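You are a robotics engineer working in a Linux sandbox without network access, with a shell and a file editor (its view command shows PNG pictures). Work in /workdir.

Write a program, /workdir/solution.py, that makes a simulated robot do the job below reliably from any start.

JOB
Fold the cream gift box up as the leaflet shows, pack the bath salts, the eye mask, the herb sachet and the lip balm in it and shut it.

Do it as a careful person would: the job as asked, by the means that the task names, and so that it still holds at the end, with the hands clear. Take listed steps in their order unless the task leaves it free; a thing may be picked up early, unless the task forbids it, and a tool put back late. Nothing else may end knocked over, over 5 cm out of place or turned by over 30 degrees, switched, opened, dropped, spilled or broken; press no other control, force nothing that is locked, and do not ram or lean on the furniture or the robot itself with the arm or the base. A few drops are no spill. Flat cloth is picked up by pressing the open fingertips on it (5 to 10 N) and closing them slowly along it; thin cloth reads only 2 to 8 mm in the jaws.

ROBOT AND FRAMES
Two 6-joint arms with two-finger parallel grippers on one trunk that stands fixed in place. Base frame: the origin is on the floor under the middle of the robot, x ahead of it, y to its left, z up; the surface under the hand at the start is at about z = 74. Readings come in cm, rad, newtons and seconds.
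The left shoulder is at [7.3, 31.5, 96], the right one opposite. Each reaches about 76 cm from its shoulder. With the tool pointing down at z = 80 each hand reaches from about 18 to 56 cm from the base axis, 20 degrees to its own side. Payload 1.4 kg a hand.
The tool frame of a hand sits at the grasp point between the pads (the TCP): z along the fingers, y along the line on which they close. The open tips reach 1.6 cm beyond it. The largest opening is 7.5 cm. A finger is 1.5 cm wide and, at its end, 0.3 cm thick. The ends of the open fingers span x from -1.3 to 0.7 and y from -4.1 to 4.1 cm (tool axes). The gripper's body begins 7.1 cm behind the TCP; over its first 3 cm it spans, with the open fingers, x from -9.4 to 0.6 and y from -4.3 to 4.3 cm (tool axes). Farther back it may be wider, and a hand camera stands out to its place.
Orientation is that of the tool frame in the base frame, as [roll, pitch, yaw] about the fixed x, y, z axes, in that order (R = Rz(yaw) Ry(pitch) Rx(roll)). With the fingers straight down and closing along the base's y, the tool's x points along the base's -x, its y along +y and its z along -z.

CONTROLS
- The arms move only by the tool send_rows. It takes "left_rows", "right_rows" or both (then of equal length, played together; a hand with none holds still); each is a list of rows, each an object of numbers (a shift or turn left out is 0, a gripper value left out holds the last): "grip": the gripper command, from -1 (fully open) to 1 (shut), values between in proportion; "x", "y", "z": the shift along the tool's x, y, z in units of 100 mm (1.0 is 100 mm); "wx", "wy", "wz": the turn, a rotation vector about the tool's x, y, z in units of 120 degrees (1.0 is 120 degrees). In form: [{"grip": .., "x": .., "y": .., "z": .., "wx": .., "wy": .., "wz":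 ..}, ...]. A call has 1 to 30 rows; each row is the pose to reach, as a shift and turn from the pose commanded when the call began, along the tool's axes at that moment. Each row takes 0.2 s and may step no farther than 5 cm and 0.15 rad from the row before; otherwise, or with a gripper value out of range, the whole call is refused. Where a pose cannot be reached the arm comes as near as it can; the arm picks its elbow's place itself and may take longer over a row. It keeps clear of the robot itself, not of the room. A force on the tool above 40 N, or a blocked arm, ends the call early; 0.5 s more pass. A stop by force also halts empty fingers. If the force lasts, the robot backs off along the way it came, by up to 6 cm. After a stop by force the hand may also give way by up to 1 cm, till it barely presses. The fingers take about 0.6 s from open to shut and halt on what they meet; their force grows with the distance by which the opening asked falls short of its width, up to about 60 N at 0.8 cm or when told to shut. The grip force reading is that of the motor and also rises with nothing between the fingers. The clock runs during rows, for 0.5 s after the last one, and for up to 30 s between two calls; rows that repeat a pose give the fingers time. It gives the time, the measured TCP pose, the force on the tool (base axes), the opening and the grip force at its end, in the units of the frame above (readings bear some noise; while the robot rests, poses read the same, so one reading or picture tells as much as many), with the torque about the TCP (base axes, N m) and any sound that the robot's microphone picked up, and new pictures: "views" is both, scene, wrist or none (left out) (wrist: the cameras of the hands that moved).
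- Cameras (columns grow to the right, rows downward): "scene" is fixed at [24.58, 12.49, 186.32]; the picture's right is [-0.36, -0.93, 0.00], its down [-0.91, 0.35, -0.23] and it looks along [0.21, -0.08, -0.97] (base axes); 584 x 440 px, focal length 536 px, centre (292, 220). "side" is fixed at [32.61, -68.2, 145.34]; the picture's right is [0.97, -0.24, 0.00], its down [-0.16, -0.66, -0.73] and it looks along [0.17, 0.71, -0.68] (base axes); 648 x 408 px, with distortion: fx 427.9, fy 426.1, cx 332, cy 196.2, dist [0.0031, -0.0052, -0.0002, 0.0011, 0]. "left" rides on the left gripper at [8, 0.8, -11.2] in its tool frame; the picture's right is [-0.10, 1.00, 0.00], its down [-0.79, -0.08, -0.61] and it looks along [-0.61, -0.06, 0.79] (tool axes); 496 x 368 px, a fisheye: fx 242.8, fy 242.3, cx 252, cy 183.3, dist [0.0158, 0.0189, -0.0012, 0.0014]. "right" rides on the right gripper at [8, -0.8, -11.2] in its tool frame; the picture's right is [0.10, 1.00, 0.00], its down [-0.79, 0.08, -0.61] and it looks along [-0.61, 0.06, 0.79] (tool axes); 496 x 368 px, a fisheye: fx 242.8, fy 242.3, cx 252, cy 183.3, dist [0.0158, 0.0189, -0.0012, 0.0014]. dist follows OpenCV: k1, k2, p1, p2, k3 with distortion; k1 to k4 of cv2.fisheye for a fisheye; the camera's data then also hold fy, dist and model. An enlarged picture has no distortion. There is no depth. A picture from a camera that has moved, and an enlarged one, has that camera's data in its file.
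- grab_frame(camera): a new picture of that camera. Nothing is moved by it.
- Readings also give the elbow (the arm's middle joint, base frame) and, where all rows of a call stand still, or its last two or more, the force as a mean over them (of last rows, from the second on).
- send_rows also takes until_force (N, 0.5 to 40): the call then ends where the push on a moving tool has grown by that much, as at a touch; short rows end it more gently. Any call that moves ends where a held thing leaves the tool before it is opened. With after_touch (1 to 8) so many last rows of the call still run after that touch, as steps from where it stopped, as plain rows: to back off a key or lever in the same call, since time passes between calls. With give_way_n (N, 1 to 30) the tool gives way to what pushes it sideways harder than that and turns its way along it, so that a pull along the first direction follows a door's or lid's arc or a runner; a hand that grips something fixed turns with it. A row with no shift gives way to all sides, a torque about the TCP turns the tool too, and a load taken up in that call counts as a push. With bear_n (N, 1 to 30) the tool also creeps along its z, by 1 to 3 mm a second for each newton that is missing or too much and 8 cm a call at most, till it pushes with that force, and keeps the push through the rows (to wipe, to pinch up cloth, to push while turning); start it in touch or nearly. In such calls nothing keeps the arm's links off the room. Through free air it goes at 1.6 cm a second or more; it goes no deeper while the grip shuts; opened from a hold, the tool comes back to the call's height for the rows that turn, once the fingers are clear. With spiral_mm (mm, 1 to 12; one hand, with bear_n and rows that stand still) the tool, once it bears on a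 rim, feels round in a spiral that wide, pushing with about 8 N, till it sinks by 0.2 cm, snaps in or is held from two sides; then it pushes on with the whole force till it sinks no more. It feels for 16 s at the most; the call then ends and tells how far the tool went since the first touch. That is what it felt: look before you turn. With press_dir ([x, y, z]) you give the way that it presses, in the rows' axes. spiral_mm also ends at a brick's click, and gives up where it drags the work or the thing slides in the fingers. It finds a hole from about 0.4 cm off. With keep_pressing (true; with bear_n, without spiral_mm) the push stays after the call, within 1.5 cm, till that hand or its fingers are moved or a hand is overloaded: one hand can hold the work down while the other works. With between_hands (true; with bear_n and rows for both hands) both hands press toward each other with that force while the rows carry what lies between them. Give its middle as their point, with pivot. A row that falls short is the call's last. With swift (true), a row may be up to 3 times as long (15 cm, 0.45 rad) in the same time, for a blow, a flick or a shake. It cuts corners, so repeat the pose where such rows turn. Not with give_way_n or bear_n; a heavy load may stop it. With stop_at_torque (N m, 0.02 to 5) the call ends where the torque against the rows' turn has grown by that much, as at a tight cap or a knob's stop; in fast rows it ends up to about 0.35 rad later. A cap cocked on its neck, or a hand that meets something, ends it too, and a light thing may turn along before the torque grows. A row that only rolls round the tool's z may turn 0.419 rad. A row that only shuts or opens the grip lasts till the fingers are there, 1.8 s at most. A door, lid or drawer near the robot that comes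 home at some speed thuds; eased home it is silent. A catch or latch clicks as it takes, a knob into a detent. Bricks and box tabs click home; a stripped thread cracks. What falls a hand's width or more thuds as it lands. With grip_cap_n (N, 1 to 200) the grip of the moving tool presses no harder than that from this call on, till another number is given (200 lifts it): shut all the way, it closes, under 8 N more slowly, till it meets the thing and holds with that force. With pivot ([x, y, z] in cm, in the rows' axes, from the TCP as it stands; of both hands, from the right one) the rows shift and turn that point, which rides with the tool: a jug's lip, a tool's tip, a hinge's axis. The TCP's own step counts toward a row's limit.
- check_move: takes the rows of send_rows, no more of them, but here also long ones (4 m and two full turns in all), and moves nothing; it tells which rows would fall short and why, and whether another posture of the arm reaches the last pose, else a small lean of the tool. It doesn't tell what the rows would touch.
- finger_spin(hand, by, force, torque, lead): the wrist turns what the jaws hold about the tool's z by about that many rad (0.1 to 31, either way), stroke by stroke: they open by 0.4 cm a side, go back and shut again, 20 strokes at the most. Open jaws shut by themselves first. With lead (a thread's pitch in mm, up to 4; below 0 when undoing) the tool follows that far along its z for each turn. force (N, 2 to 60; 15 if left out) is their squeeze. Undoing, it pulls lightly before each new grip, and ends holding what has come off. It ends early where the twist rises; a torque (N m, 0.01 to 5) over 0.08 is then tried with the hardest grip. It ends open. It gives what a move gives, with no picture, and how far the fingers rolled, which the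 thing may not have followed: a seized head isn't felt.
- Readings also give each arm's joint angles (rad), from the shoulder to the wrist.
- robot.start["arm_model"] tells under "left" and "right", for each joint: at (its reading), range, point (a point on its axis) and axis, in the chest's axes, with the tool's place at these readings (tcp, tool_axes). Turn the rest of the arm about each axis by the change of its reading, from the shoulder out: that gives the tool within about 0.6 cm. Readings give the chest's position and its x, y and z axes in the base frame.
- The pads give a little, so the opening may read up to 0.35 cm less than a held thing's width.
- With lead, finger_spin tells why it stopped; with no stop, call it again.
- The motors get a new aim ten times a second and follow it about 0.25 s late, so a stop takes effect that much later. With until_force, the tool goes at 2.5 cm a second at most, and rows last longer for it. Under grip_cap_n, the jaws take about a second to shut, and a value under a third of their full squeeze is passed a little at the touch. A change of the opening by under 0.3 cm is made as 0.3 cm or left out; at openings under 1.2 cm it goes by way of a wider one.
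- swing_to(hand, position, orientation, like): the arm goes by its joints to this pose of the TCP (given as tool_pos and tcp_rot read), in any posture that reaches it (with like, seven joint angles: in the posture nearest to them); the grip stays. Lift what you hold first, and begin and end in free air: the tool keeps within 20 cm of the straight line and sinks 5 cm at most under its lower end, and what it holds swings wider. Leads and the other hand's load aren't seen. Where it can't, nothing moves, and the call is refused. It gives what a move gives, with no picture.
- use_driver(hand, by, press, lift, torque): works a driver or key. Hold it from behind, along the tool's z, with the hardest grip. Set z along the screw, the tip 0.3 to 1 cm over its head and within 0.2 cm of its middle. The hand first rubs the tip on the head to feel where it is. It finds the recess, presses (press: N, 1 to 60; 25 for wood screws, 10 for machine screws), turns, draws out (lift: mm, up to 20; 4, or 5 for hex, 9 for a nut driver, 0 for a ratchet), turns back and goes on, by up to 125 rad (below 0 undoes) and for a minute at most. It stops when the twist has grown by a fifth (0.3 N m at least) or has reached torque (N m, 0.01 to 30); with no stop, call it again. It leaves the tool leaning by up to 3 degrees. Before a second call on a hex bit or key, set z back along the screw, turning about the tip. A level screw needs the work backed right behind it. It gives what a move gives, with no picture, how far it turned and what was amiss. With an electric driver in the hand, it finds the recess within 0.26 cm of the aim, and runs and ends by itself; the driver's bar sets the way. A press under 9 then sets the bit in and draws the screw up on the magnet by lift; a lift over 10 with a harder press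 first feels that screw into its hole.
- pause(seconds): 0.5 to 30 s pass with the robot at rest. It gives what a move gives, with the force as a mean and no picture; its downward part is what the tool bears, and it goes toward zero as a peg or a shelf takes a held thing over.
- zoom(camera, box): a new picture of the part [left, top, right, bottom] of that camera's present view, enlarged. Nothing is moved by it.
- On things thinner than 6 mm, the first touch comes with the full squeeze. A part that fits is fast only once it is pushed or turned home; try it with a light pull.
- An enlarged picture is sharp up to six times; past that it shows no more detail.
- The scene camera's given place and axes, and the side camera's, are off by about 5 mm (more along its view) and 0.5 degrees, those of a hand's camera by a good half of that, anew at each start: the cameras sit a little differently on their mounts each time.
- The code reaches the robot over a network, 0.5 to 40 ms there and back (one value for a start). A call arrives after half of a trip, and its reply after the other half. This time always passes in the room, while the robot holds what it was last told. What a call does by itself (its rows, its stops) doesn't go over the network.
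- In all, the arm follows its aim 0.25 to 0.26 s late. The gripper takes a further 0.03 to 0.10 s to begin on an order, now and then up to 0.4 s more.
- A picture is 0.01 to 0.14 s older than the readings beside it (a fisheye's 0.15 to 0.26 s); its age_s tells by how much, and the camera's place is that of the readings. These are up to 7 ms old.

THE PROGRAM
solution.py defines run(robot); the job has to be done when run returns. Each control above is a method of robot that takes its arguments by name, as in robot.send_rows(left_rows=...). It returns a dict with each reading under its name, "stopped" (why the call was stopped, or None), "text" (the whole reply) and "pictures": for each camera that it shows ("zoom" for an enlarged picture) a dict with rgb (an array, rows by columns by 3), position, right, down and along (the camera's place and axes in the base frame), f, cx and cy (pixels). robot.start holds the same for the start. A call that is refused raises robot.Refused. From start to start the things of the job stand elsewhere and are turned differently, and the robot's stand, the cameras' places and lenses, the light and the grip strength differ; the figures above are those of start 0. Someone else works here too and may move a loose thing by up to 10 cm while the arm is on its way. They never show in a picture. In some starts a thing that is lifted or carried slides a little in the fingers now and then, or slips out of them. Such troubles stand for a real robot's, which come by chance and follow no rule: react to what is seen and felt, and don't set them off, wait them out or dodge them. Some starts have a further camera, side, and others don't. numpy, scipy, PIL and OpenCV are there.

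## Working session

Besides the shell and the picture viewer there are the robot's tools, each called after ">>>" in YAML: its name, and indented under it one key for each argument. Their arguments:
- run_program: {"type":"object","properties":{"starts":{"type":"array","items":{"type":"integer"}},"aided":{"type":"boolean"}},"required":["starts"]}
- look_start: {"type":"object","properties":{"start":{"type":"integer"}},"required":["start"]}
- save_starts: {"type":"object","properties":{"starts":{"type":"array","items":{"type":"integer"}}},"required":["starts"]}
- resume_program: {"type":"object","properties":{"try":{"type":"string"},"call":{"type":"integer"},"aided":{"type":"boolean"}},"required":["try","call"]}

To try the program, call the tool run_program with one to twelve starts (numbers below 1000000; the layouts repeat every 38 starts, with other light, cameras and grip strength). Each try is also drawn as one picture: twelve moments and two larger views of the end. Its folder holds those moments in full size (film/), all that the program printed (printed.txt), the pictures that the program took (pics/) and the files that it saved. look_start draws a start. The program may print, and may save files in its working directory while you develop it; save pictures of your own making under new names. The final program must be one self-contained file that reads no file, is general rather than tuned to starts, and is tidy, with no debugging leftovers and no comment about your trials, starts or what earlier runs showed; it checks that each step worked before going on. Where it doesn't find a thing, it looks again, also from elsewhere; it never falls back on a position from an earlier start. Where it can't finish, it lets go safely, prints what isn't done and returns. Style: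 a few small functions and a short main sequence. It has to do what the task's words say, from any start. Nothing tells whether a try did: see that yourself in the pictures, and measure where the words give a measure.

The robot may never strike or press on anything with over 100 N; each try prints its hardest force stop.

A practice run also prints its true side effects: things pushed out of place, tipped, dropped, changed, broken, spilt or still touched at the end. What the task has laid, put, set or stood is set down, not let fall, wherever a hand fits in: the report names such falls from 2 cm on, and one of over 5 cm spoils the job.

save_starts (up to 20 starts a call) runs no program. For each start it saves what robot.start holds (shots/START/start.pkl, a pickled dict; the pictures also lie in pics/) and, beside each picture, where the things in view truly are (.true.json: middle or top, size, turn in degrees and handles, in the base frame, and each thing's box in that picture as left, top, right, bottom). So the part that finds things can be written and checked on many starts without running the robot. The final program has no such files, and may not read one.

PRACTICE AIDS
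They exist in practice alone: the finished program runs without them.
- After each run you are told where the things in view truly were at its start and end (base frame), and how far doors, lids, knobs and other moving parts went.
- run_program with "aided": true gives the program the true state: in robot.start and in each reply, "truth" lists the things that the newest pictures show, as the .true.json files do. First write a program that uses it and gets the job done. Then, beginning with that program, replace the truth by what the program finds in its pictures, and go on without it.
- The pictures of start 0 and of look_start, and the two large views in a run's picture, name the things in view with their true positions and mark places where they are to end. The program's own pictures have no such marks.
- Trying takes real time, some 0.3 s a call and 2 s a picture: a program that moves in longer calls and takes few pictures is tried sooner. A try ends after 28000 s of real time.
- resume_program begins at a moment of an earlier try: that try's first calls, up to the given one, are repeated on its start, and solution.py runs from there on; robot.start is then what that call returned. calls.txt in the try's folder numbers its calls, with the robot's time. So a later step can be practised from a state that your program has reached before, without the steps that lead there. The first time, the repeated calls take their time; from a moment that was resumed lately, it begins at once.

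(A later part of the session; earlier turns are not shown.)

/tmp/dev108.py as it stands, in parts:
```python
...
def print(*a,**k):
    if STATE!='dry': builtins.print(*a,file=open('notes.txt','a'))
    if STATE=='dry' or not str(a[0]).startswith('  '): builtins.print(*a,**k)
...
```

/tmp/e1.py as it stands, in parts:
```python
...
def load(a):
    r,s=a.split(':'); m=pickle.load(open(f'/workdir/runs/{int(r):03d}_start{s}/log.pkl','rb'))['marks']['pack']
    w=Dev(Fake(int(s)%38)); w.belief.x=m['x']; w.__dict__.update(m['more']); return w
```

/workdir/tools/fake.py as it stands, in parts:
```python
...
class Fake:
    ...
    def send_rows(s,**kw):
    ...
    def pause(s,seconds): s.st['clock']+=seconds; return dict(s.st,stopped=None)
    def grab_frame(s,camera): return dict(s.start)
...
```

>>> resume_program:
  try: "108_start536"
  call: 640

```text
start 536: the program ran to its end; ended at 1564 s after 240 calls; force stops 0; side effects: gift sachet broken; gift board is still touched; picture: runs/116_start536/film.png
truly, at the start (base frame, cm): cream gift box middle [52.8, -7.5, 74.1], turned 157.0 degrees; bath salts middle [52.0, 25.0, 76.2], turned -54.0 degrees; cream gift box inside top [52.7, -7.7, 74.3], turned 157.0 degrees; eye mask middle [58.7, 28.7, 76.1], turned -59.0 degrees; herb sachet middle [71.4, 37.0, 76.1], turned -60.0 degrees; lip balm middle [64.8, 33.2, 76.2], turned -53.0 degrees; cream gift box right back ear middle [38.5, -12.6, 74.1], turned to 0.0 degrees (shut 90.0, open 0.0); cream gift box right side middle [42.6, -3.1, 74.1], turned to 0.0 degrees (shut 90.0, open 0.0); cream gift box right lid wing middle [35.4, -22.4, 74.1], turned to 0.0 degrees (shut 90.0, open 0.0); cream gift box back wall middle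 [48.7, -17.0, 74.1], turned to -0.0 degrees (shut 90.0, open 0.0); cream gift box right front ear middle [46.8, 6.5, 74.1], turned to -0.0 degrees (shut 90.0, open 0.0); cream gift box lid middle [44.8, -26.1, 74.1], turned to 0.0 degrees (shut 90.0, open 0.0); cream gift box front wall middle [56.9, 2.0, 74.1], turned to -0.0 degrees (shut 90.0, open 0.0); cream gift box wall top middle [58.0, 4.6, 74.1], turned to -0.0 degrees (shut 90.0, open 0.0); cream gift box lid flap middle [41.1, -34.7, 74.1], turned to 0.0 degrees (shut 90.0, open 0.0); cream gift box left back ear middle [58.9, -21.4, 74.1], turned to 0.0 degrees (shut 90.0, open 0.0)
truly, at the end (base frame, cm): cream gift box middle [41.6, -9.1, 74.1], turned 139.0 degrees; bath salts middle [36.8, -9.0, 75.3], turned -41.0 degrees; cream gift box inside top [41.5, -9.3, 74.3], turned 139.0 degrees; eye mask middle [42.7, -13.8, 75.2], turned -41.0 degrees; herb sachet middle [59.2, 34.8, 76.1], turned -20.0 degrees; lip balm middle [40.9, -4.5, 75.3], turned -42.0 degrees; gift board middle [61.9, 31.2, 74.6], turned -57.0 degrees; cream gift box lid flap middle [26.2, -26.9, 86.9], turned to 59.9 degrees (shut 90.0, open 0.0); cream gift box left lid wing middle [36.5, -27.6, 81.7], turned to 89.0 degrees (shut 90.0, open 0.0); cream gift box lid middle [29.6, -22.9, 80.1], turned to 27.6 degrees (shut 90.0, open 0.0); cream gift box right lid wing middle [24.1, -16.8, 81.7], turned to 88.6 degrees (shut 90.0, open 0.0); cream gift box left back ear middle [41.0, -19.0, 76.7], turned to 84.1 degrees (shut 90.0, open 0.0); cream gift box back wall middle [34.9, -16.9, 74.7], turned to 13.2 degrees (shut 90.0, open 0.0); cream gift box front wall middle [46.9, -3.2, 76.6], turned to 89.5 degrees (shut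 90.0, open 0.0); cream gift box wall top middle [46.6, -3.4, 79.1], turned to 80.3 degrees (shut 90.0, open 0.0); cream gift box inner wall middle [46.4, -3.7, 76.8], turned to 98.8 degrees (shut 90.0, open 0.0)
truly, parts that move: cream gift box right back ear turns from 90 (shut) to 0 (open) degrees: 0 at the start, 0 to 0 on the way, 0 at the end; cream gift box right side turns from 90 (shut) to 0 (open) degrees: 0 at the start, 0 to 0 on the way, 0 at the end; cream gift box right lid wing turns from 90 (shut) to 0 (open) degrees: 0 at the start, 0 to 88.6 on the way, 88.6 at the end; cream gift box back wall turns from 90 (shut) to 0 (open) degrees: -0 at the start, -0 to 13.2 on the way, 13.2 at the end; cream gift box right front ear turns from 90 (shut) to 0 (open) degrees: -0 at the start, -0 to -0 on the way, -0 at the end; cream gift box lid turns from 90 (shut) to 0 (open) degrees: 0 at the start, 0 to 27.6 on the way, 27.6 at the end; cream gift box front wall turns from 90 (shut) to 0 (open) degrees: -0 at the start, -0 to 89.5 on the way, 89.5 at the end; cream gift box wall top turns from 90 (shut) to 0 (open) degrees: -0 at the start, -0 to 80.3 on the way, 80.3 at the end
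5 6.7[3.95>3.95/6.3 2.3s]! 9.4 9.9[3.9>3.87/7.8 2.3s] 9.2[3.85>3.87/5.9 2.8s] 9.6[3.85>3.85/6.8 2.8s] 9.2[3.82>3.82/6.7 2.9s] 9.0 9.1[3.77>3.8/6.6 2.9s] 8.8 10.5[3.77>3.77/6.4 2.3s] 9.7[3.74>3.74/6.6 2.9s] 9.6[3.72>3.74/7.3 2.8s] 9.2[3.72>3.74/6.3 2.8s] 9.6[3.72>3.74/7.1 2.8s] 9.3[3.72>3.72/6.2 2.8s] 9.3[3.69>3.69/6.1 2.3s] 9.3[3.67>3.69/7.1 2.8s] 9.6[3.67>3.69/7.3 2.4s] 9.2[3.67>3.69/6.7 2.8s] 9.8[3.64>3.67/5.9 2.8s] 9.7[3.64>3.64/6.3 2.8s] 9.9[3.64>3.64/6.9 2.6s] 9.8[3.61>3.64/7.2 2.3s] 9.9[3.61>3.64/6.3 2.3s] 8.8 10.3[3.59>3.61/7.1 2.3s] 9.3[3.61>3.61/6.5 2.9s] 9.9 10.6[3.59>3.61/7.6 2.3s] 9.6 10.4[3.59>3.64/7.7 2.3s] 9.1 9.8[3.59>3.61/7.3 2.3s] 8.9[3.59>3.61/7.1 2.8s] 9.3[3.59>3.61/6.8 2.8s] 9.3[3.59>3.59/5.9 2.8s] 9.2 7.8 8.9 9.4[3.64>3.64/8.6 2.3s]
8 9.5[3.64>3.64/9.1 2.3s] 8.6 8.5 9.2 9.4 8.7 45.5 41.5 39.9 0.0 41.9 29.2 44.4 33.9[0.0>0.0/34.6 2.3s] 38.1 43.1 45.1 40.7 41.6 45.1 43.3 35.9 35.1 29.7 29.9 43.5 41.6[0.0>0.0/40.9 2.3s] 43.6 34.5 38.2 40.3 37.7 37.3 37.6 45.4 43.7 43.0 40.7 38.1 39.1[0.0>0.0/39.9 2.3s]
```

```bash
cd /workdir && cat > solution.py <<'E'
def run(robot):
    import numpy as np
    from scipy.spatial.transform import Rotation
    R=Rotation.from_euler('xyz',robot.start['left_tcp_rot']).as_matrix(); up=R.T@[0.2,0,1]
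    rows=lambda hs:[dict(zip('xyz',map(float,up*h/10))) for h in hs]
    g=lambda w:{'grip':float(1-2*w/7.5)}
    for cap,ask in ((8,4.1),(8,4.15),(200,4.15),(200,4.1),(200,4.05),(200,4.0),(200,3.95),(200,3.9)):
        out=[]
        for k in range(12 if (cap,ask)==(8,4.1) else 3):
            t=robot.pause(seconds=.5)['clock'] if k else 0
            r=robot.send_rows(left_rows=[g(ask)]*5, grip_cap_n=cap)
            s=robot.send_rows(left_rows=rows((1.5,2.5,3.5,3.5,3.5,2.5,1.5,.7,0)))
            out.append(f"[{r['clock']-t:.1f}s {r['left_width']}/{r['left_finger_force']:.1f}>{s['left_width']}/{s['left_finger_force']} {s['clock']-r['clock']:.1f}s]"+('!' if r.get('heard') or s.get('heard') else ''))
            robot.send_rows(left_rows=[g(6.5+.03*k)]*2, grip_cap_n=200)
        print(cap,ask,*out)
    robot.send_rows(left_rows=rows((1.5,2.5,3.5,5)))
    for ask in (4.1,4.15,2.7):
        r=robot.send_rows(left_rows=[g(ask)]*5, grip_cap_n=8); print('empty',ask,r['left_width'],r['left_finger_force'])
        robot.send_rows(left_rows=[g(6.5)]*2, grip_cap_n=200)
E
python3 - <<'E'
import pickle,glob,numpy as np,collections,json
S=collections.Counter()
for d in sorted(glob.glob('/workdir/runs/10[2-8]*')):
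    try: L=pickle.load(open(d+'/log.pkl','rb'))['log']
    except Exception: continue
    for t in L[0]['truth']:
        if t['name'] in('herb sachet','lip balm','eye mask','bath salts'): S[t['name'],tuple(t['size'])]+=1
print(S)
E
cd /workdir; grep -n "THINNEST\|still_held\|GIFT_GRIP\|\.width\|squeeze" src/{plan,fold,place,watch,main,pack}.py | cut -c1-170
```

```text
Counter({('bath salts', (6.6, 4.4, 2.0)): 72, ('eye mask', (7.0, 4.2, 1.8)): 72, ('herb sachet', (6.4, 4.4, 1.8)): 72, ('lip balm', (6.2, 3.0, 2.0)): 72})
src/plan.py:5:Step = namedtuple("Step", "pose width angles axes load squeeze base", defaults=(np.eye(3), 0.0, 0.0, "floor"))
src/plan.py:56:    return np.vstack([arm_balls(arm.hand, q, arm.width) for q in (arm.wanted + arm.belief[arm.hand], joints_for(arm.hand, arm.aim))])
src/plan.py:94:        push = work.turned(step.axes @ [0, -step.squeeze, step.load]) if step.load else None
src/plan.py:95:        cost, balls = awkward(work, arm.hand, q, step.width, work.panels(step.angles, step.base), touching, others, push)
src/plan.py:155:    widths = (arm.width, arm.width if width is None else width)
src/plan.py:234:    extra, width = np.zeros(3), arm.width
src/plan.py:238:            force = extra + axes @ [0, -step.squeeze, step.load]
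src/plan.py:240:                     pace=np.interp(step.squeeze, (3, 6, 10), (0.6, 0.3, 0.15)),
src/plan.py:241:                     width=None if abs(step.width - width) < 0.3 else (width, step.width))
src/plan.py:242:            width, (_, out, into) = step.width, arm.lack @ axes
src/plan.py:244:            if step.squeeze > 3.5 and out > 1.3 or not step.width and into < -2.8 or into > stuck:
src/plan.py:246:            lag = axes @ [0, 0 if step.squeeze else out, max(into, 0)]
src/plan.py:261:    arm.grip(min(arm.width + 1.3, OPEN), hold=1)
src/plan.py:280:        if gaps_to_panels(hand_balls(arm.pose, arm.width), work.panels({})).min() < 5:
src/plan.py:282:                arm.follow([arm.q] * 3, width=arm.width + 2.3 if 0.1 < arm.width < 2.2 else None)
src/fold.py:39:def flap_step(flap, option, now, angles, roll, depth, squeeze=0.0):
src/fold.py:49:    return Step(rigid(R, tip), 0.0, angles, axes, crease_moment(angles[last], now[last]) / 4.0, squeeze)
src/fold.py:73:    squeeze = np.interp(start, (15, 35), (8.0, 2.0))
src/fold.py:74:    rows = stages((start, -10, depth, squeeze), (max(45, start + 5), -10, depth, 0.75 * squeeze), by=7)[:-1]
src/fold.py:99:                                       squeeze=np.interp(a, (160, 175), (0.3, 1.8))))
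src/fold.py:112:    travel(work, arm, shifted(work.belief.box @ step.pose, 1.2 * out + 1.2 * UP), step.width)
src/fold.py:122:    if step.squeeze > 5:
src/fold.py:124:        arm.follow([arm.wanted] * 4, push=-step.squeeze * out + down)
src/fold.py:126:    return np.clip(arm.pose[:3, 3] - (work.belief.box @ step.pose)[:3, 3], -0.7, 0.7) * (step.squeeze > 5)
src/fold.py:161:    arm.move(work.belief.box @ pose, pace=0.12, push=10 * heel, width=(arm.width, 1.05), hold=2)
src/fold.py:174:    arm.follow([arm.wanted] * 4, width=max(3.0, arm.width))
src/fold.py:175:    arm.move(work.belief.box @ steps[-1].pose, width=(arm.width, 6.8))
src/fold.py:275:    return step._replace(pose=step.pose @ rigid(np.eye(3), -3.8 * UP), width=max(step.width, 2.5))
src/fold.py:302:    travel(work, arm, work.belief.box @ steps[0].pose, steps[0].width)
src/fold.py:309:    arm.move(poses[2], pace=0.5, width=(steps[1].width, 0), hold=3)
src/fold.py:322:        let_go(work, ways, [arm_balls(arm.hand, joints_for(arm.hand, pose), steps[-1].width) for pose in poses[-2:]])
src/fold.py:324:    arm.grip(steps[-1].width, hold=1)
src/watch.py:9:    blockers = np.vstack([arm_balls(each.hand, each.q + work.belief[each.hand], each.width) for each in work.arms])
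src/pack.py:7:GIFT_GRIP = 8.0
src/pack.py:9:THINNEST = 1.3      # jaws that are closer hold no gift
src/pack.py:136:        arm.grip(0, hold=4, squeeze=GIFT_GRIP)
src/pack.py:137:        gripped = THINNEST < arm.width < width + 0.6
src/pack.py:139:            arm.grip(min(arm.width + 1.0, OPEN))
src/pack.py:142:    return still_held(work, arm)
src/pack.py:145:def still_held(work, arm):
src/pack.py:146:    if arm.width < THINNEST:
src/pack.py:158:        if not still_held(work, arm):
src/pack.py:283:    arm.grip(hold.width, hold=1)
src/pack.py:301:    sweep(work, arm, [astride(lid, *row, *option)._replace(squeeze=-3) for row in ((95, 2.0, 1), (60, 1.0, 0), (15, 0.6, 0), (3, 3.6, 0))])
```

>>> resume_program:
  try: "108_start536"
  call: 640

```text
start 536: the program ran to its end; ended at 1338 s after 131 calls; force stops 0; side effects: gift sachet broken; picture: runs/117_start536/film.png
truly, at the start (base frame, cm): cream gift box middle [52.8, -7.5, 74.1], turned 157.0 degrees; bath salts middle [52.0, 25.0, 76.2], turned -54.0 degrees; cream gift box inside top [52.7, -7.7, 74.3], turned 157.0 degrees; eye mask middle [58.7, 28.7, 76.1], turned -59.0 degrees; herb sachet middle [71.4, 37.0, 76.1], turned -60.0 degrees; lip balm middle [64.8, 33.2, 76.2], turned -53.0 degrees; cream gift box right back ear middle [38.5, -12.6, 74.1], turned to 0.0 degrees (shut 90.0, open 0.0); cream gift box right side middle [42.6, -3.1, 74.1], turned to 0.0 degrees (shut 90.0, open 0.0); cream gift box right lid wing middle [35.4, -22.4, 74.1], turned to 0.0 degrees (shut 90.0, open 0.0); cream gift box back wall middle [48.7, -17.0, 74.1], turned to -0.0 degrees (shut 90.0, open 0.0); cream gift box right front ear middle [46.8, 6.5, 74.1], turned to -0.0 degrees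 (shut 90.0, open 0.0); cream gift box lid middle [44.8, -26.1, 74.1], turned to 0.0 degrees (shut 90.0, open 0.0); cream gift box front wall middle [56.9, 2.0, 74.1], turned to -0.0 degrees (shut 90.0, open 0.0); cream gift box wall top middle [58.0, 4.6, 74.1], turned to -0.0 degrees (shut 90.0, open 0.0); cream gift box lid flap middle [41.1, -34.7, 74.1], turned to 0.0 degrees (shut 90.0, open 0.0); cream gift box left back ear middle [58.9, -21.4, 74.1], turned to 0.0 degrees (shut 90.0, open 0.0)
truly, at the end (base frame, cm): cream gift box middle [41.6, -9.1, 74.1], turned 139.0 degrees; bath salts middle [36.8, -9.0, 75.3], turned -41.0 degrees; cream gift box inside top [41.5, -9.3, 74.3], turned 139.0 degrees; eye mask middle [42.7, -13.8, 75.2], turned -41.0 degrees; herb sachet middle [61.3, 29.6, 76.1], turned -61.0 degrees; lip balm middle [40.9, -4.5, 75.3], turned -42.0 degrees; gift board middle [61.7, 31.1, 74.6], turned -57.0 degrees; cream gift box lid flap middle [26.2, -26.9, 86.9], turned to 59.9 degrees (shut 90.0, open 0.0); cream gift box left lid wing middle [36.5, -27.6, 81.7], turned to 89.0 degrees (shut 90.0, open 0.0); cream gift box lid middle [29.6, -22.9, 80.1], turned to 27.6 degrees (shut 90.0, open 0.0); cream gift box right lid wing middle [24.1, -16.8, 81.7], turned to 88.6 degrees (shut 90.0, open 0.0); cream gift box left back ear middle [41.0, -19.0, 76.7], turned to 84.1 degrees (shut 90.0, open 0.0); cream gift box back wall middle [34.9, -16.9, 74.7], turned to 13.2 degrees (shut 90.0, open 0.0); cream gift box front wall middle [46.9, -3.2, 76.6], turned to 89.5 degrees (shut 90.0, open 0.0); cream gift box wall top middle [46.6, -3.4, 79.1], turned to 80.3 degrees (shut 90.0, open 0.0); cream gift box inner wall middle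 [46.4, -3.7, 76.8], turned to 98.8 degrees (shut 90.0, open 0.0)
truly, parts that move: cream gift box right back ear turns from 90 (shut) to 0 (open) degrees: 0 at the start, 0 to 89.7 on the way, 89.7 at the end; cream gift box right side turns from 90 (shut) to 0 (open) degrees: 0 at the start, 0 to 0 on the way, 0 at the end; cream gift box right lid wing turns from 90 (shut) to 0 (open) degrees: 0 at the start, 0 to 88.6 on the way, 88.6 at the end; cream gift box back wall turns from 90 (shut) to 0 (open) degrees: -0 at the start, -0 to 13.2 on the way, 13.2 at the end; cream gift box right front ear turns from 90 (shut) to 0 (open) degrees: -0 at the start, -0 to -0 on the way, -0 at the end; cream gift box lid turns from 90 (shut) to 0 (open) degrees: 0 at the start, 0 to 27.6 on the way, 27.6 at the end; cream gift box front wall turns from 90 (shut) to 0 (open) degrees: -0 at the start, -0 to 89.5 on the way, 89.5 at the end; cream gift box wall top turns from 90 (shut) to 0 (open) degrees: -0 at the start, -0 to 80.3 on the way, 80.3 at the end
8 4.1 [1109.3s 4.11/3.1>4.11/2.8 2.3s] [3.1s 4.03/10.0>4.03/10.0 2.4s] [2.7s 4.03/9.8>4.03/9.7 2.3s] [2.9s 4.03/9.4>4.03/8.7 2.3s] [3.0s 4.24/0.1>4.24/0.4 2.3s] [2.9s 4.03/8.9>4.03/8.8 2.3s] [2.9s 4.24/0.3>4.26/0.0 2.4s] [2.9s 4.08/5.0>4.08/5.4 2.3s] [2.9s 4.08/4.4>4.08/4.4 2.3s] [2.9s 4.13/2.7>4.13/3.1 2.4s] [2.9s 4.11/4.1>4.11/4.0 2.4s] [2.9s 4.03/10.0>4.03/10.3 2.3s]
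8 4.15 [1196.9s 4.11/4.4>4.11/4.5 2.3s] [2.7s 4.13/1.6>4.13/1.4 2.4s] [2.7s 4.16/1.8>4.16/1.6 2.3s]
200 4.15 [1216.3s 4.19/1.0>4.19/0.8 2.3s] [6.3s 4.19/0.3>4.21/0.0 2.4s] [1.7s 4.13/2.2>4.13/2.1 2.3s]
200 4.1 [1238.5s 4.03/9.2>4.03/9.4 2.3s] [1.8s 4.03/9.7>4.03/9.7 2.3s] [1.9s 4.03/9.8>4.03/9.6 2.3s]
200 4.05 [1256.1s 4.11/3.9>4.11/4.3 2.3s] [1.6s 4.03/9.8>4.03/9.9 2.3s] [1.7s 4.08/5.4>4.08/5.3 2.4s]
200 4.0 [1273.5s 4.08/5.6>4.08/5.3 2.3s] [1.7s 4.08/5.8>4.08/5.5 2.3s] [1.7s 4.08/5.8>4.08/5.8 2.3s]
200 3.95 [1290.4s 3.98/4.3>3.98/4.3 2.3s]! [1.5s 3.9/9.7>3.9/9.2 2.3s] [1.8s 3.98/4.2>3.98/5.0 2.3s]
200 3.9 [1307.6s 3.98/4.8>3.98/5.5 2.3s] [1.7s 3.98/5.3>3.98/5.4 2.3s] [1.7s 3.95/5.8>3.95/5.3 2.4s]
empty 4.1 4.06 0.0
empty 4.15 4.06 0.0
empty 2.7 2.86 0.0
```

```bash
cd /workdir && python3 - <<'E'
import pickle,glob,numpy as np,collections
S=collections.defaultdict(list)
for d in sorted(glob.glob('runs/0[7-9]*')+glob.glob('runs/10[0-8]*')):
    try: L=[r for r in pickle.load(open(d+'/log.pkl','rb'))['log'] if 'left_width' in r]
    except Exception: continue
    T={}
    for p,r in zip(L,L[1:]):
        T.update({t['name']:t for t in r.get('truth',[])})
        for h in('left','right'):
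            if r[h+'_finger_force']>2 and p[h+'_finger_force']<1.5 and 2.5<r[h+'_width']<p[h+'_width'] and r['clock']-p['clock']<6:
                g=[n for n in ('herb sachet','lip balm','eye mask','bath salts') if n in T and np.linalg.norm(np.array(T[n]['centre'])-r[h+'_tool_pos'])<3.5]
                if g and r[h+'_width']<5: S[g[0]].append((round(r[h+'_width']+.012*r[h+'_finger_force'],2),r[h+'_finger_force'],d[5:]))
for g,v in S.items():
    print(g,len(v),sorted(collections.Counter(x[0] for x in v).items()))
    print('  ',np.histogram([x[1] for x in v],np.arange(3,14.1,1))[0], [x for x in v if x[0]<np.median([y[0] for y in v])-.1])
# full squeeze of the empty jaws by start
for d in sorted(glob.glob('runs/10[78]*')):
    L=[r for r in pickle.load(open(d+'/log.pkl','rb'))['log'] if 'left_width' in r]
    print(d[5:],[round(float(np.median([r[h+'_finger_force'] for r in L if r[h+'_width']<.05])),0) for h in('left','right')],end=' ')
E
```

```text
bath salts 98 [(4.42, 9), (4.43, 15), (4.44, 18), (4.45, 18), (4.46, 13), (4.47, 9), (4.48, 2), (4.49, 1), (4.5, 1), (4.55, 2), (4.56, 1), (4.61, 1), (4.62, 1), (4.63, 4), (4.65, 1), (4.67, 1), (4.69, 1)]
   [ 0  0  6 16 21 13 15 14 12  1  0] []
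eye mask 98 [(4.15, 2), (4.2, 6), (4.21, 10), (4.22, 21), (4.23, 26), (4.24, 16), (4.25, 9), (4.26, 2), (4.29, 1), (4.33, 3), (4.38, 2)]
   [ 0  4 10 12 11 10  9 26 11  5  0] []
herb sachet 91 [(4.32, 1), (4.33, 1), (4.34, 6), (4.35, 13), (4.36, 18), (4.37, 22), (4.38, 13), (4.39, 7), (4.4, 1), (4.41, 2), (4.42, 1), (4.45, 1), (4.5, 1), (4.51, 3), (4.53, 1)]
   [ 0  3 12 10 21 17 19  7  2  0  0] []
lip balm 93 [(3.0, 2), (3.01, 3), (3.02, 10), (3.03, 12), (3.04, 24), (3.05, 17), (3.06, 12), (3.07, 6), (3.08, 2), (3.14, 1), (3.2, 1), (3.21, 2), (3.23, 1)]
   [ 0  2  7  9 20 14 14 18  7  2  0] []
107_start514 [38.0, 38.0] 107_start515 [45.0, 45.0] 107_start518 [38.0, 38.0] 107_start524 [40.0, 40.0] 107_start525 [44.0, 46.0] 107_start526 [36.0, 38.0] 107_start527 [43.0, 41.0] 107_start528 [42.0, 42.0] 107_start529 [39.0, 38.0] 107_start530 [46.0, 46.0] 107_start531 [39.0, 37.0] 107_start533 [40.0, 42.0] 108_start535 [46.0, 46.0] 108_start536 [42.0, 45.0] 108_start540 [45.0, 45.0] 108_start542 [45.0, 45.0] 108_start543 [38.0, 40.0] 108_start546 [42.0, 44.0] 108_start548 [38.0, 38.0] 108_start549 [40.0, 43.0] 108_start556 [35.0, 38.0] 108_start563 [46.0, 46.0] 108_start570 [46.0, 46.0] 108_start577 [42.0, 42.0] 
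```

```bash
cd /workdir && cat > solution.py <<'E'
def run(robot):
    import numpy as np
    from scipy.spatial.transform import Rotation
    R=Rotation.from_euler('xyz',robot.start['left_tcp_rot']).as_matrix(); up=R.T@[0.2,0,1]
    rows=lambda hs:[dict(zip('xyz',map(float,up*h/10))) for h in hs]
    g=lambda w:{'grip':float(1-2*w/7.5)}
    rng=np.random.default_rng(1)
    for cap,n in ((5.5,120),(4,60),(7,60),(8,100),(9,40),(10,40),(12,20)):
        out=[];lifts=[]
        for k in range(n):
            robot.send_rows(left_rows=[g(rng.uniform(6,7))]*2, grip_cap_n=cap)
            r=s=robot.send_rows(left_rows=[g(0)]*5, grip_cap_n=cap)
            out.append(r['left_finger_force'])
            if r['left_finger_force']<.6*cap+.5:
                s=robot.send_rows(left_rows=rows((1.5,2.5,2.5,1.5,.7,0))); lifts.append((r['left_finger_force'],s['left_finger_force']))
            if s['left_width']+.012*s['left_finger_force']<4.25: break
        print(cap,len(out),np.percentile(out,[0,5,25,50,75,95,100]).round(1),lifts)
        if len(out)<n: print('dent',r['left_width'],r['left_finger_force'],s['left_width'],s['left_finger_force'],r.get('heard'),s.get('heard')); break
E
```

```text
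(no output)
```

>>> resume_program:
  try: "108_start536"
  call: 640

```text
start 536: the program ran to its end; ended at 1118 s after 6 calls; force stops 0; side effects: gift sachet broken; gift board is still touched; gift sachet is still touched; picture: runs/118_start536/film.png
truly, at the start (base frame, cm): cream gift box middle [52.8, -7.5, 74.1], turned 157.0 degrees; bath salts middle [52.0, 25.0, 76.2], turned -54.0 degrees; cream gift box inside top [52.7, -7.7, 74.3], turned 157.0 degrees; eye mask middle [58.7, 28.7, 76.1], turned -59.0 degrees; herb sachet middle [71.4, 37.0, 76.1], turned -60.0 degrees; lip balm middle [64.8, 33.2, 76.2], turned -53.0 degrees; cream gift box right back ear middle [38.5, -12.6, 74.1], turned to 0.0 degrees (shut 90.0, open 0.0); cream gift box right side middle [42.6, -3.1, 74.1], turned to 0.0 degrees (shut 90.0, open 0.0); cream gift box right lid wing middle [35.4, -22.4, 74.1], turned to 0.0 degrees (shut 90.0, open 0.0); cream gift box back wall middle [48.7, -17.0, 74.1], turned to -0.0 degrees (shut 90.0, open 0.0); cream gift box right front ear middle [46.8, 6.5, 74.1], turned to -0.0 degrees (shut 90.0, open 0.0); cream gift box lid middle [44.8, -26.1, 74.1], turned to 0.0 degrees (shut 90.0, open 0.0); cream gift box front wall middle [56.9, 2.0, 74.1], turned to -0.0 degrees (shut 90.0, open 0.0); cream gift box wall top middle [58.0, 4.6, 74.1], turned to -0.0 degrees (shut 90.0, open 0.0); cream gift box lid flap middle [41.1, -34.7, 74.1], turned to 0.0 degrees (shut 90.0, open 0.0); cream gift box left back ear middle [58.9, -21.4, 74.1], turned to 0.0 degrees (shut 90.0, open 0.0)
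truly, at the end (base frame, cm): cream gift box middle [41.6, -9.1, 74.1], turned 139.0 degrees; bath salts middle [36.8, -9.0, 75.3], turned -41.0 degrees; cream gift box inside top [41.5, -9.3, 74.3], turned 139.0 degrees; eye mask middle [42.7, -13.8, 75.2], turned -41.0 degrees; herb sachet middle [61.5, 29.6, 76.1], turned -61.0 degrees; lip balm middle [40.9, -4.5, 75.3], turned -42.0 degrees; gift board middle [61.6, 31.1, 74.6], turned -57.0 degrees; cream gift box lid flap middle [26.2, -26.9, 86.9], turned to 59.9 degrees (shut 90.0, open 0.0); cream gift box left lid wing middle [36.5, -27.6, 81.7], turned to 89.0 degrees (shut 90.0, open 0.0); cream gift box lid middle [29.6, -22.9, 80.1], turned to 27.6 degrees (shut 90.0, open 0.0); cream gift box right lid wing middle [24.1, -16.8, 81.7], turned to 88.6 degrees (shut 90.0, open 0.0); cream gift box left back ear middle [41.0, -19.0, 76.7], turned to 84.1 degrees (shut 90.0, open 0.0); cream gift box back wall middle [34.9, -16.9, 74.7], turned to 13.2 degrees (shut 90.0, open 0.0); cream gift box front wall middle [46.9, -3.2, 76.6], turned to 89.5 degrees (shut 90.0, open 0.0); cream gift box wall top middle [46.6, -3.4, 79.1], turned to 80.3 degrees (shut 90.0, open 0.0); cream gift box inner wall middle [46.4, -3.7, 76.8], turned to 98.8 degrees (shut 90.0, open 0.0)
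truly, parts that move: cream gift box right back ear turns from 90 (shut) to 0 (open) degrees: 0 at the start, 0 to 0 on the way, 0 at the end; cream gift box right side turns from 90 (shut) to 0 (open) degrees: 0 at the start, 0 to 0 on the way, 0 at the end; cream gift box right lid wing turns from 90 (shut) to 0 (open) degrees: 0 at the start, 0 to 88.6 on the way, 88.6 at the end; cream gift box back wall turns from 90 (shut) to 0 (open) degrees: -0 at the start, -0 to 13.2 on the way, 13.2 at the end; cream gift box right front ear turns from 90 (shut) to 0 (open) degrees: -0 at the start, -0 to -0 on the way, -0 at the end; cream gift box lid turns from 90 (shut) to 0 (open) degrees: 0 at the start, 0 to 27.6 on the way, 27.6 at the end; cream gift box front wall turns from 90 (shut) to 0 (open) degrees: -0 at the start, -0 to 89.5 on the way, 89.5 at the end; cream gift box wall top turns from 90 (shut) to 0 (open) degrees: -0 at the start, -0 to 80.3 on the way, 80.3 at the end
5.5 3 [3.9 4.  4.4 4.8 5.2 5.4 5.5] []
dent 3.9 5.5 3.9 5.5 crack crack
```

```bash
cd /workdir && cat > solution.py <<'E'
def run(robot):
    import numpy as np
    g=lambda w:{'grip':float(1-2*w/7.5)}
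    out=[]
    for w in np.arange(4.45,3.7,-.02):
        o=robot.send_rows(left_rows=[g(w+.4)], grip_cap_n=200)
        r=robot.send_rows(left_rows=[g(w)])
        out.append(f"{w:.2f}:{o['left_width']}>{r['left_width']}/{r['left_finger_force']}"+('!' if r.get('heard') else ''))
        if r.get('heard'): break
    print(*out)
E
python3 - <<'E'
import pickle,glob,numpy as np
for d in sorted(glob.glob('/workdir/runs/108*')):
    L=[r for r in pickle.load(open(d+'/log.pkl','rb'))['log'] if 'left_width' in r]
    for p,r in zip(L,L[1:]):
        if r['left_finger_force']>2 and p['left_finger_force']<1.5 and 4.3<r['left_width']+.012*r['left_finger_force']<4.41: print(d[-3:],p['n'],r['left_finger_force'],end='; ')
E
```

```text
535 635 7.7; 536 640 4.8; 540 652 6.8; 542 620 5.4; 543 629 9.0; 546 682 9.6; 548 618 8.7; 556 782 9.0; 563 713 7.3; 570 617 10.2; 577 655 7.8; 
```

>>> resume_program:
  try: "108_start536"
  call: 640

```text
start 536: the program ran to its end; ended at 1154 s after 44 calls; force stops 0; side effects: gift sachet broken; picture: runs/119_start536/film.png
truly, at the start (base frame, cm): cream gift box middle [52.8, -7.5, 74.1], turned 157.0 degrees; bath salts middle [52.0, 25.0, 76.2], turned -54.0 degrees; cream gift box inside top [52.7, -7.7, 74.3], turned 157.0 degrees; eye mask middle [58.7, 28.7, 76.1], turned -59.0 degrees; herb sachet middle [71.4, 37.0, 76.1], turned -60.0 degrees; lip balm middle [64.8, 33.2, 76.2], turned -53.0 degrees; cream gift box right back ear middle [38.5, -12.6, 74.1], turned to 0.0 degrees (shut 90.0, open 0.0); cream gift box right side middle [42.6, -3.1, 74.1], turned to 0.0 degrees (shut 90.0, open 0.0); cream gift box right lid wing middle [35.4, -22.4, 74.1], turned to 0.0 degrees (shut 90.0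, open 0.0); cream gift box back wall middle [48.7, -17.0, 74.1], turned to -0.0 degrees (shut 90.0, open 0.0); cream gift box right front ear middle [46.8, 6.5, 74.1], turned to -0.0 degrees (shut 90.0, open 0.0); cream gift box lid middle [44.8, -26.1, 74.1], turned to 0.0 degrees (shut 90.0, open 0.0); cream gift box front wall middle [56.9, 2.0, 74.1], turned to -0.0 degrees (shut 90.0, open 0.0); cream gift box wall top middle [58.0, 4.6, 74.1], turned to -0.0 degrees (shut 90.0, open 0.0); cream gift box lid flap middle [41.1, -34.7, 74.1], turned to 0.0 degrees (shut 90.0, open 0.0); cream gift box left back ear middle [58.9, -21.4, 74.1], turned to 0.0 degrees (shut 90.0, open 0.0)
truly, at the end (base frame, cm): cream gift box middle [41.6, -9.1, 74.1], turned 139.0 degrees; bath salts middle [36.8, -9.0, 75.3], turned -41.0 degrees; cream gift box inside top [41.5, -9.3, 74.3], turned 139.0 degrees; eye mask middle [42.7, -13.8, 75.2], turned -41.0 degrees; herb sachet middle [61.8, 29.5, 76.1], turned -61.0 degrees; lip balm middle [40.9, -4.5, 75.3], turned -42.0 degrees; gift board middle [61.7, 31.1, 74.6], turned -57.0 degrees; cream gift box lid flap middle [26.2, -26.9, 86.9], turned to 59.9 degrees (shut 90.0, open 0.0); cream gift box left lid wing middle [36.5, -27.6, 81.7], turned to 89.0 degrees (shut 90.0, open 0.0); cream gift box lid middle [29.6, -22.9, 80.1], turned to 27.6 degrees (shut 90.0, open 0.0); cream gift box right lid wing middle [24.1, -16.8, 81.7], turned to 88.6 degrees (shut 90.0, open 0.0); cream gift box left back ear middle [41.0, -19.0, 76.7], turned to 84.1 degrees (shut 90.0, open 0.0); cream gift box back wall middle [34.9, -16.9, 74.7], turned to 13.2 degrees (shut 90.0, open 0.0); cream gift box front wall middle [46.9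, -3.2, 76.6], turned to 89.5 degrees (shut 90.0, open 0.0); cream gift box wall top middle [46.6, -3.4, 79.1], turned to 80.3 degrees (shut 90.0, open 0.0); cream gift box inner wall middle [46.4, -3.7, 76.8], turned to 98.8 degrees (shut 90.0, open 0.0)
truly, parts that move: cream gift box right back ear turns from 90 (shut) to 0 (open) degrees: 0 at the start, 0 to 0 on the way, 0 at the end; cream gift box right side turns from 90 (shut) to 0 (open) degrees: 0 at the start, 0 to 0 on the way, 0 at the end; cream gift box right lid wing turns from 90 (shut) to 0 (open) degrees: 0 at the start, 0 to 88.6 on the way, 88.6 at the end; cream gift box back wall turns from 90 (shut) to 0 (open) degrees: -0 at the start, -0 to 13.2 on the way, 13.2 at the end; cream gift box right front ear turns from 90 (shut) to 0 (open) degrees: -0 at the start, -0 to -0 on the way, -0 at the end; cream gift box lid turns from 90 (shut) to 0 (open) degrees: 0 at the start, 0 to 27.6 on the way, 27.6 at the end; cream gift box front wall turns from 90 (shut) to 0 (open) degrees: -0 at the start, -0 to 89.5 on the way, 89.5 at the end; cream gift box wall top turns from 90 (shut) to 0 (open) degrees: -0 at the start, -0 to 80.3 on the way, 80.3 at the end
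4.45:4.91>4.42/0.4 4.43:4.84>4.42/0.1 4.41:4.84>4.45/0.9 4.39:4.76>4.37/2.1 4.37:4.76>4.39/1.0 4.35:4.78>4.39/1.5 4.33:4.71>4.34/3.2 4.31:4.73>4.24/10.0 4.29:4.73>4.24/8.9 4.27:4.63>4.29/4.5 4.25:4.6>4.29/5.5 4.23:4.6>4.29/6.0 4.21:4.58>4.29/6.2 4.19:4.58>4.29/6.1 4.17:4.58>4.24/10.3 4.15:4.52>4.26/7.5 4.13:4.55>4.16/3.6 4.11:4.47>4.16/4.9 4.09:4.45>4.13/5.6 4.07:4.42>4.13/5.5 4.05:4.42>4.13/5.7 4.03:4.42>4.03/0.0!
```

```bash
cd /workdir && cat > solution.py <<'E'
def run(robot):
    import numpy as np
    g=lambda w:{'grip':float(1-2*w/7.5)}
    rng=np.random.default_rng(1)
    for cap,n in ((8,30),(5.5,30)):
        out=[]
        for k in range(n):
            robot.send_rows(left_rows=[g(rng.uniform(6,7))]*2, grip_cap_n=cap)
            r=robot.send_rows(left_rows=[g(0)]*5, grip_cap_n=cap)
            out.append(r['left_finger_force'])
            if r['left_width']+.012*r['left_finger_force']<4.27: break
        print(cap,len(out),np.percentile(out,[0,5,25,50,75,95,100]).round(1))
        if len(out)<n: print('dent',r['left_width'],r['left_finger_force'],r.get('heard')); return
    out=[]
    for w in np.arange(4.3,3.5,-.03):
        o=robot.send_rows(left_rows=[g(w+.4)], grip_cap_n=200)
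        r=robot.send_rows(left_rows=[g(w)])
        out.append(f"{w:.2f}:{r['left_width']}/{r['left_finger_force']}"+('!' if r.get('heard') else ''))
        if r.get('heard'): break
    print(*out)
E
```

```text
(no output)
```

>>> resume_program:
  try: "108_start543"
  call: 629

```text
start 543: the program ran to its end; ended at 1408 s after 130 calls; force stops 0; side effects: gift sachet broken; picture: runs/120_start543/film.png
truly, at the start (base frame, cm): cream gift box middle [33.0, -10.9, 74.1], turned 165.0 degrees; bath salts middle [34.1, 39.1, 76.2], turned -174.0 degrees; cream gift box inside top [33.0, -11.1, 74.3], turned 165.0 degrees; eye mask middle [34.0, 31.5, 76.1], turned -179.0 degrees; herb sachet middle [34.8, 16.3, 76.1], turned 180.0 degrees; lip balm middle [34.8, 23.9, 76.2], turned -173.0 degrees; cream gift box right front ear middle [25.1, 2.1, 74.1], turned to -0.0 degrees (shut 90.0, open 0.0); gift board middle [34.6, 27.7, 74.6], turned -177.0 degrees; cream gift box front wall middle [35.8, -0.9, 74.1], turned to -0.0 degrees (shut 90.0, open 0.0); cream gift box right side middle [22.3, -8.0, 74.1], turned to -0.0 degrees (shut 90.0, open 0.0); cream gift box wall top middle [36.5, 1.8, 74.1], turned to -0.0 degrees (shut 90.0, open 0.0); cream gift box inner wall middle [37.2, 4.4, 74.1], turned to 0.0 degrees (shut 90.0, open 0.0); cream gift box right back ear middle [19.6, -18.0, 74.1], turned to 0.0 degrees (shut 90.0, open 0.0); cream gift box left front ear middle [46.5, -3.7, 74.1], turned to -0.0 degrees (shut 90.0, open 0.0); cream gift box back wall middle [30.3, -21.0, 74.1], turned to -0.0 degrees (shut 90.0, open 0.0); cream gift box left side middle [43.8, -13.9, 74.1], turned to 0.0 degrees (shut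 90.0, open 0.0)
truly, at the end (base frame, cm): cream gift box middle [41.7, -8.7, 74.1], turned 139.0 degrees; bath salts middle [40.7, -3.8, 75.3], turned 139.0 degrees; cream gift box inside top [41.6, -8.8, 74.3], turned 139.0 degrees; eye mask middle [46.1, -8.8, 75.2], turned 138.0 degrees; herb sachet middle [35.1, 16.5, 76.1], turned 180.0 degrees; lip balm middle [34.8, 23.9, 76.2], turned -173.0 degrees; gift board middle [34.7, 27.7, 74.6], turned -177.0 degrees; cream gift box right front ear middle [42.2, 0.8, 76.7], turned to 89.9 degrees (shut 90.0, open 0.0); cream gift box lid flap middle [26.1, -26.8, 86.6], turned to 60.0 degrees (shut 90.0, open 0.0); cream gift box right side middle [35.1, -3.0, 76.6], turned to 88.6 degrees (shut 90.0, open 0.0); cream gift box front wall middle [46.8, -2.7, 76.6], turned to 89.5 degrees (shut 90.0, open 0.0); cream gift box wall top middle [46.6, -2.9, 79.1], turned to 79.2 degrees (shut 90.0, open 0.0); cream gift box inner wall middle [46.4, -3.2, 76.8], turned to 99.8 degrees (shut 90.0, open 0.0); cream gift box left lid wing middle [36.5, -27.3, 81.6], turned to 89.0 degrees (shut 90.0, open 0.0); cream gift box lid middle [29.7, -22.7, 80.0], turned to 25.8 degrees (shut 90.0, open 0.0); cream gift box right back ear middle [32.1, -10.7, 76.7], turned to 86.9 degrees (shut 90.0, open 0.0)
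truly, parts that move: cream gift box right front ear turns from 90 (shut) to 0 (open) degrees: -0 at the start, -6.8 to 154 on the way, 89.9 at the end; cream gift box front wall turns from 90 (shut) to 0 (open) degrees: -0 at the start, -1 to 90.6 on the way, 89.5 at the end; cream gift box right side turns from 90 (shut) to 0 (open) degrees: -0 at the start, -0 to 137.8 on the way, 88.6 at the end; cream gift box wall top turns from 90 (shut) to 0 (open) degrees: -0 at the start, -0.3 to 79.9 on the way, 79.2 at the end; cream gift box inner wall turns from 90 (shut) to 0 (open) degrees: 0 at the start, 0 to 136.3 on the way, 99.8 at the end; cream gift box right back ear turns from 90 (shut) to 0 (open) degrees: 0 at the start, -6.8 to 149.8 on the way, 86.9 at the end; cream gift box left front ear turns from 90 (shut) to 0 (open) degrees: -0 at the start, -8.4 to 144.9 on the way, 89.9 at the end; cream gift box back wall turns from 90 (shut) to 0 (open) degrees: -0 at the start, -4.8 to 78.5 on the way, 13.3 at the end
8 30 [ 5.4  6.   7.   8.7  9.8 10.5 10.6]
5.5 30 [3.4 4.  5.1 6.4 8.1 8.7 9.4]
4.30:4.31/0.8 4.27:4.28/2.7 4.24:4.19/9.0 4.21:4.28/3.8 4.18:4.15/0.1!
```

```bash
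cd /workdir && cat > solution.py <<'E'
def run(robot):
    import numpy as np
    from scipy.spatial.transform import Rotation
    R=Rotation.from_euler('xyz',robot.start['left_tcp_rot']).as_matrix(); up=R.T@[0.2,0,1]
    rows=lambda hs:[dict(zip('xyz',map(float,up*h/10))) for h in hs]
    g=lambda w:{'grip':float(1-2*w/7.5)}
    print(robot.start['left_tool_pos'],robot.send_rows(left_rows=rows((.4,.8,1.15)))['left_tool_pos'])
    rng=np.random.default_rng(1)
    for cap,n in ((5.5,50),(4,30),(8,50)):
        out=[]
        for k in range(n):
            o=robot.send_rows(left_rows=[g(rng.uniform(6,7))]*2, grip_cap_n=cap)
            r=robot.send_rows(left_rows=[g(0)]*5, grip_cap_n=cap)
            out.append(r['left_finger_force'])
            if r['left_width']+.012*r['left_finger_force']<4.27: break
        print(cap,len(out),np.percentile(out,[0,5,25,50,75,95,100]).round(1))
        if len(out)<n: print('dent',o['left_width'],r['clock']-o['clock'],r['left_width'],r['left_finger_force'],r.get('heard')); return
E
```

```text
(no output)
```

>>> resume_program:
  try: "108_start536"
  call: 640

```text
start 536: the program ran to its end; ended at 1135 s after 15 calls; force stops 0; side effects: gift sachet broken; gift sachet is still touched; picture: runs/121_start536/film.png
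truly, at the start (base frame, cm): cream gift box middle [52.8, -7.5, 74.1], turned 157.0 degrees; bath salts middle [52.0, 25.0, 76.2], turned -54.0 degrees; cream gift box inside top [52.7, -7.7, 74.3], turned 157.0 degrees; eye mask middle [58.7, 28.7, 76.1], turned -59.0 degrees; herb sachet middle [71.4, 37.0, 76.1], turned -60.0 degrees; lip balm middle [64.8, 33.2, 76.2], turned -53.0 degrees; cream gift box right back ear middle [38.5, -12.6, 74.1], turned to 0.0 degrees (shut 90.0, open 0.0); cream gift box right side middle [42.6, -3.1, 74.1], turned to 0.0 degrees (shut 90.0, open 0.0); cream gift box right lid wing middle [35.4, -22.4, 74.1], turned to 0.0 degrees (shut 90.0, open 0.0); cream gift box back wall middle [48.7, -17.0, 74.1], turned to -0.0 degrees (shut 90.0, open 0.0); cream gift box right front ear middle [46.8, 6.5, 74.1], turned to -0.0 degrees (shut 90.0, open 0.0); cream gift box lid middle [44.8, -26.1, 74.1], turned to 0.0 degrees (shut 90.0, open 0.0); cream gift box front wall middle [56.9, 2.0, 74.1], turned to -0.0 degrees (shut 90.0, open 0.0); cream gift box wall top middle [58.0, 4.6, 74.1], turned to -0.0 degrees (shut 90.0, open 0.0); cream gift box lid flap middle [41.1, -34.7, 74.1], turned to 0.0 degrees (shut 90.0, open 0.0); cream gift box left back ear middle [58.9, -21.4, 74.1], turned to 0.0 degrees (shut 90.0, open 0.0)
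truly, at the end (base frame, cm): cream gift box middle [41.6, -9.1, 74.1], turned 139.0 degrees; bath salts middle [36.8, -9.0, 75.3], turned -41.0 degrees; cream gift box inside top [41.5, -9.3, 74.3], turned 139.0 degrees; eye mask middle [42.7, -13.8, 75.2], turned -41.0 degrees; herb sachet middle [61.4, 29.6, 76.1], turned -61.0 degrees; lip balm middle [40.9, -4.5, 75.3], turned -42.0 degrees; gift board middle [61.6, 31.1, 74.6], turned -57.0 degrees; cream gift box lid flap middle [26.2, -26.9, 86.9], turned to 59.9 degrees (shut 90.0, open 0.0); cream gift box left lid wing middle [36.5, -27.6, 81.7], turned to 89.0 degrees (shut 90.0, open 0.0); cream gift box lid middle [29.6, -22.9, 80.1], turned to 27.6 degrees (shut 90.0, open 0.0); cream gift box right lid wing middle [24.1, -16.8, 81.7], turned to 88.6 degrees (shut 90.0, open 0.0); cream gift box left back ear middle [41.0, -19.0, 76.7], turned to 84.1 degrees (shut 90.0, open 0.0); cream gift box back wall middle [34.9, -16.9, 74.7], turned to 13.2 degrees (shut 90.0, open 0.0); cream gift box front wall middle [46.9, -3.2, 76.6], turned to 89.5 degrees (shut 90.0, open 0.0); cream gift box wall top middle [46.6, -3.4, 79.1], turned to 80.3 degrees (shut 90.0, open 0.0); cream gift box inner wall middle [46.4, -3.7, 76.8], turned to 98.8 degrees (shut 90.0, open 0.0)
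truly, parts that move: cream gift box right back ear turns from 90 (shut) to 0 (open) degrees: 0 at the start, 0 to 0 on the way, 0 at the end; cream gift box right side turns from 90 (shut) to 0 (open) degrees: 0 at the start, 0 to 0 on the way, 0 at the end; cream gift box right lid wing turns from 90 (shut) to 0 (open) degrees: 0 at the start, 0 to 88.6 on the way, 88.6 at the end; cream gift box back wall turns from 90 (shut) to 0 (open) degrees: -0 at the start, -0 to 13.2 on the way, 13.2 at the end; cream gift box right front ear turns from 90 (shut) to 0 (open) degrees: -0 at the start, -0 to -0 on the way, -0 at the end; cream gift box lid turns from 90 (shut) to 0 (open) degrees: 0 at the start, 0 to 27.6 on the way, 27.6 at the end; cream gift box front wall turns from 90 (shut) to 0 (open) degrees: -0 at the start, -0 to 89.5 on the way, 89.5 at the end; cream gift box wall top turns from 90 (shut) to 0 (open) degrees: -0 at the start, -0 to 80.3 on the way, 80.3 at the end
[61.15, 30.41, 77.08] [61.09, 30.41, 77.59]
5.5 7 [4.1 4.4 5.4 5.8 6.  7.7 8.4]
dent 6.79 3.7000000000000455 3.9 6.1 crack
```

```bash
cd /workdir && cat > solution.py <<'E'
def run(robot):
    import numpy as np, time
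    from scipy.spatial.transform import Rotation
    R=Rotation.from_euler('xyz',robot.start['left_tcp_rot']).as_matrix(); up=R.T@[0.2,0,1]
    g=lambda w:{'grip':float(1-2*w/7.5)}
    print(list(robot.check_move(right_rows=[g(3)])), list(robot.grab_frame(camera='right')))
    for cap in (1,2,4,5.5,7.5,8,10):
        o=robot.send_rows(right_rows=[g(7.5)]*2, grip_cap_n=200)
        r=robot.send_rows(right_rows=[dict(g(0),z=.02),{}], grip_cap_n=cap); out=[(round(r['clock']-o['clock'],1),r['right_width'])]
        for k in range(8):
            r=robot.pause(seconds=.5); out.append((round(r['clock']-o['clock'],1),r['right_width']))
        print(cap,*out)
    for cap,rows in ((5.5,1),(200,1)):
      for step in (.35,.6,1.5):
        out=[]
        for k in range(14):
            w=4.2+.013*k
            robot.send_rows(right_rows=[g(w+step)]*rows, grip_cap_n=cap)
            out.append(round(robot.send_rows(right_rows=[g(w)]*rows)['right_width']-w,2))
        print(cap,step,*out)
E
```

```text
(no output)
```

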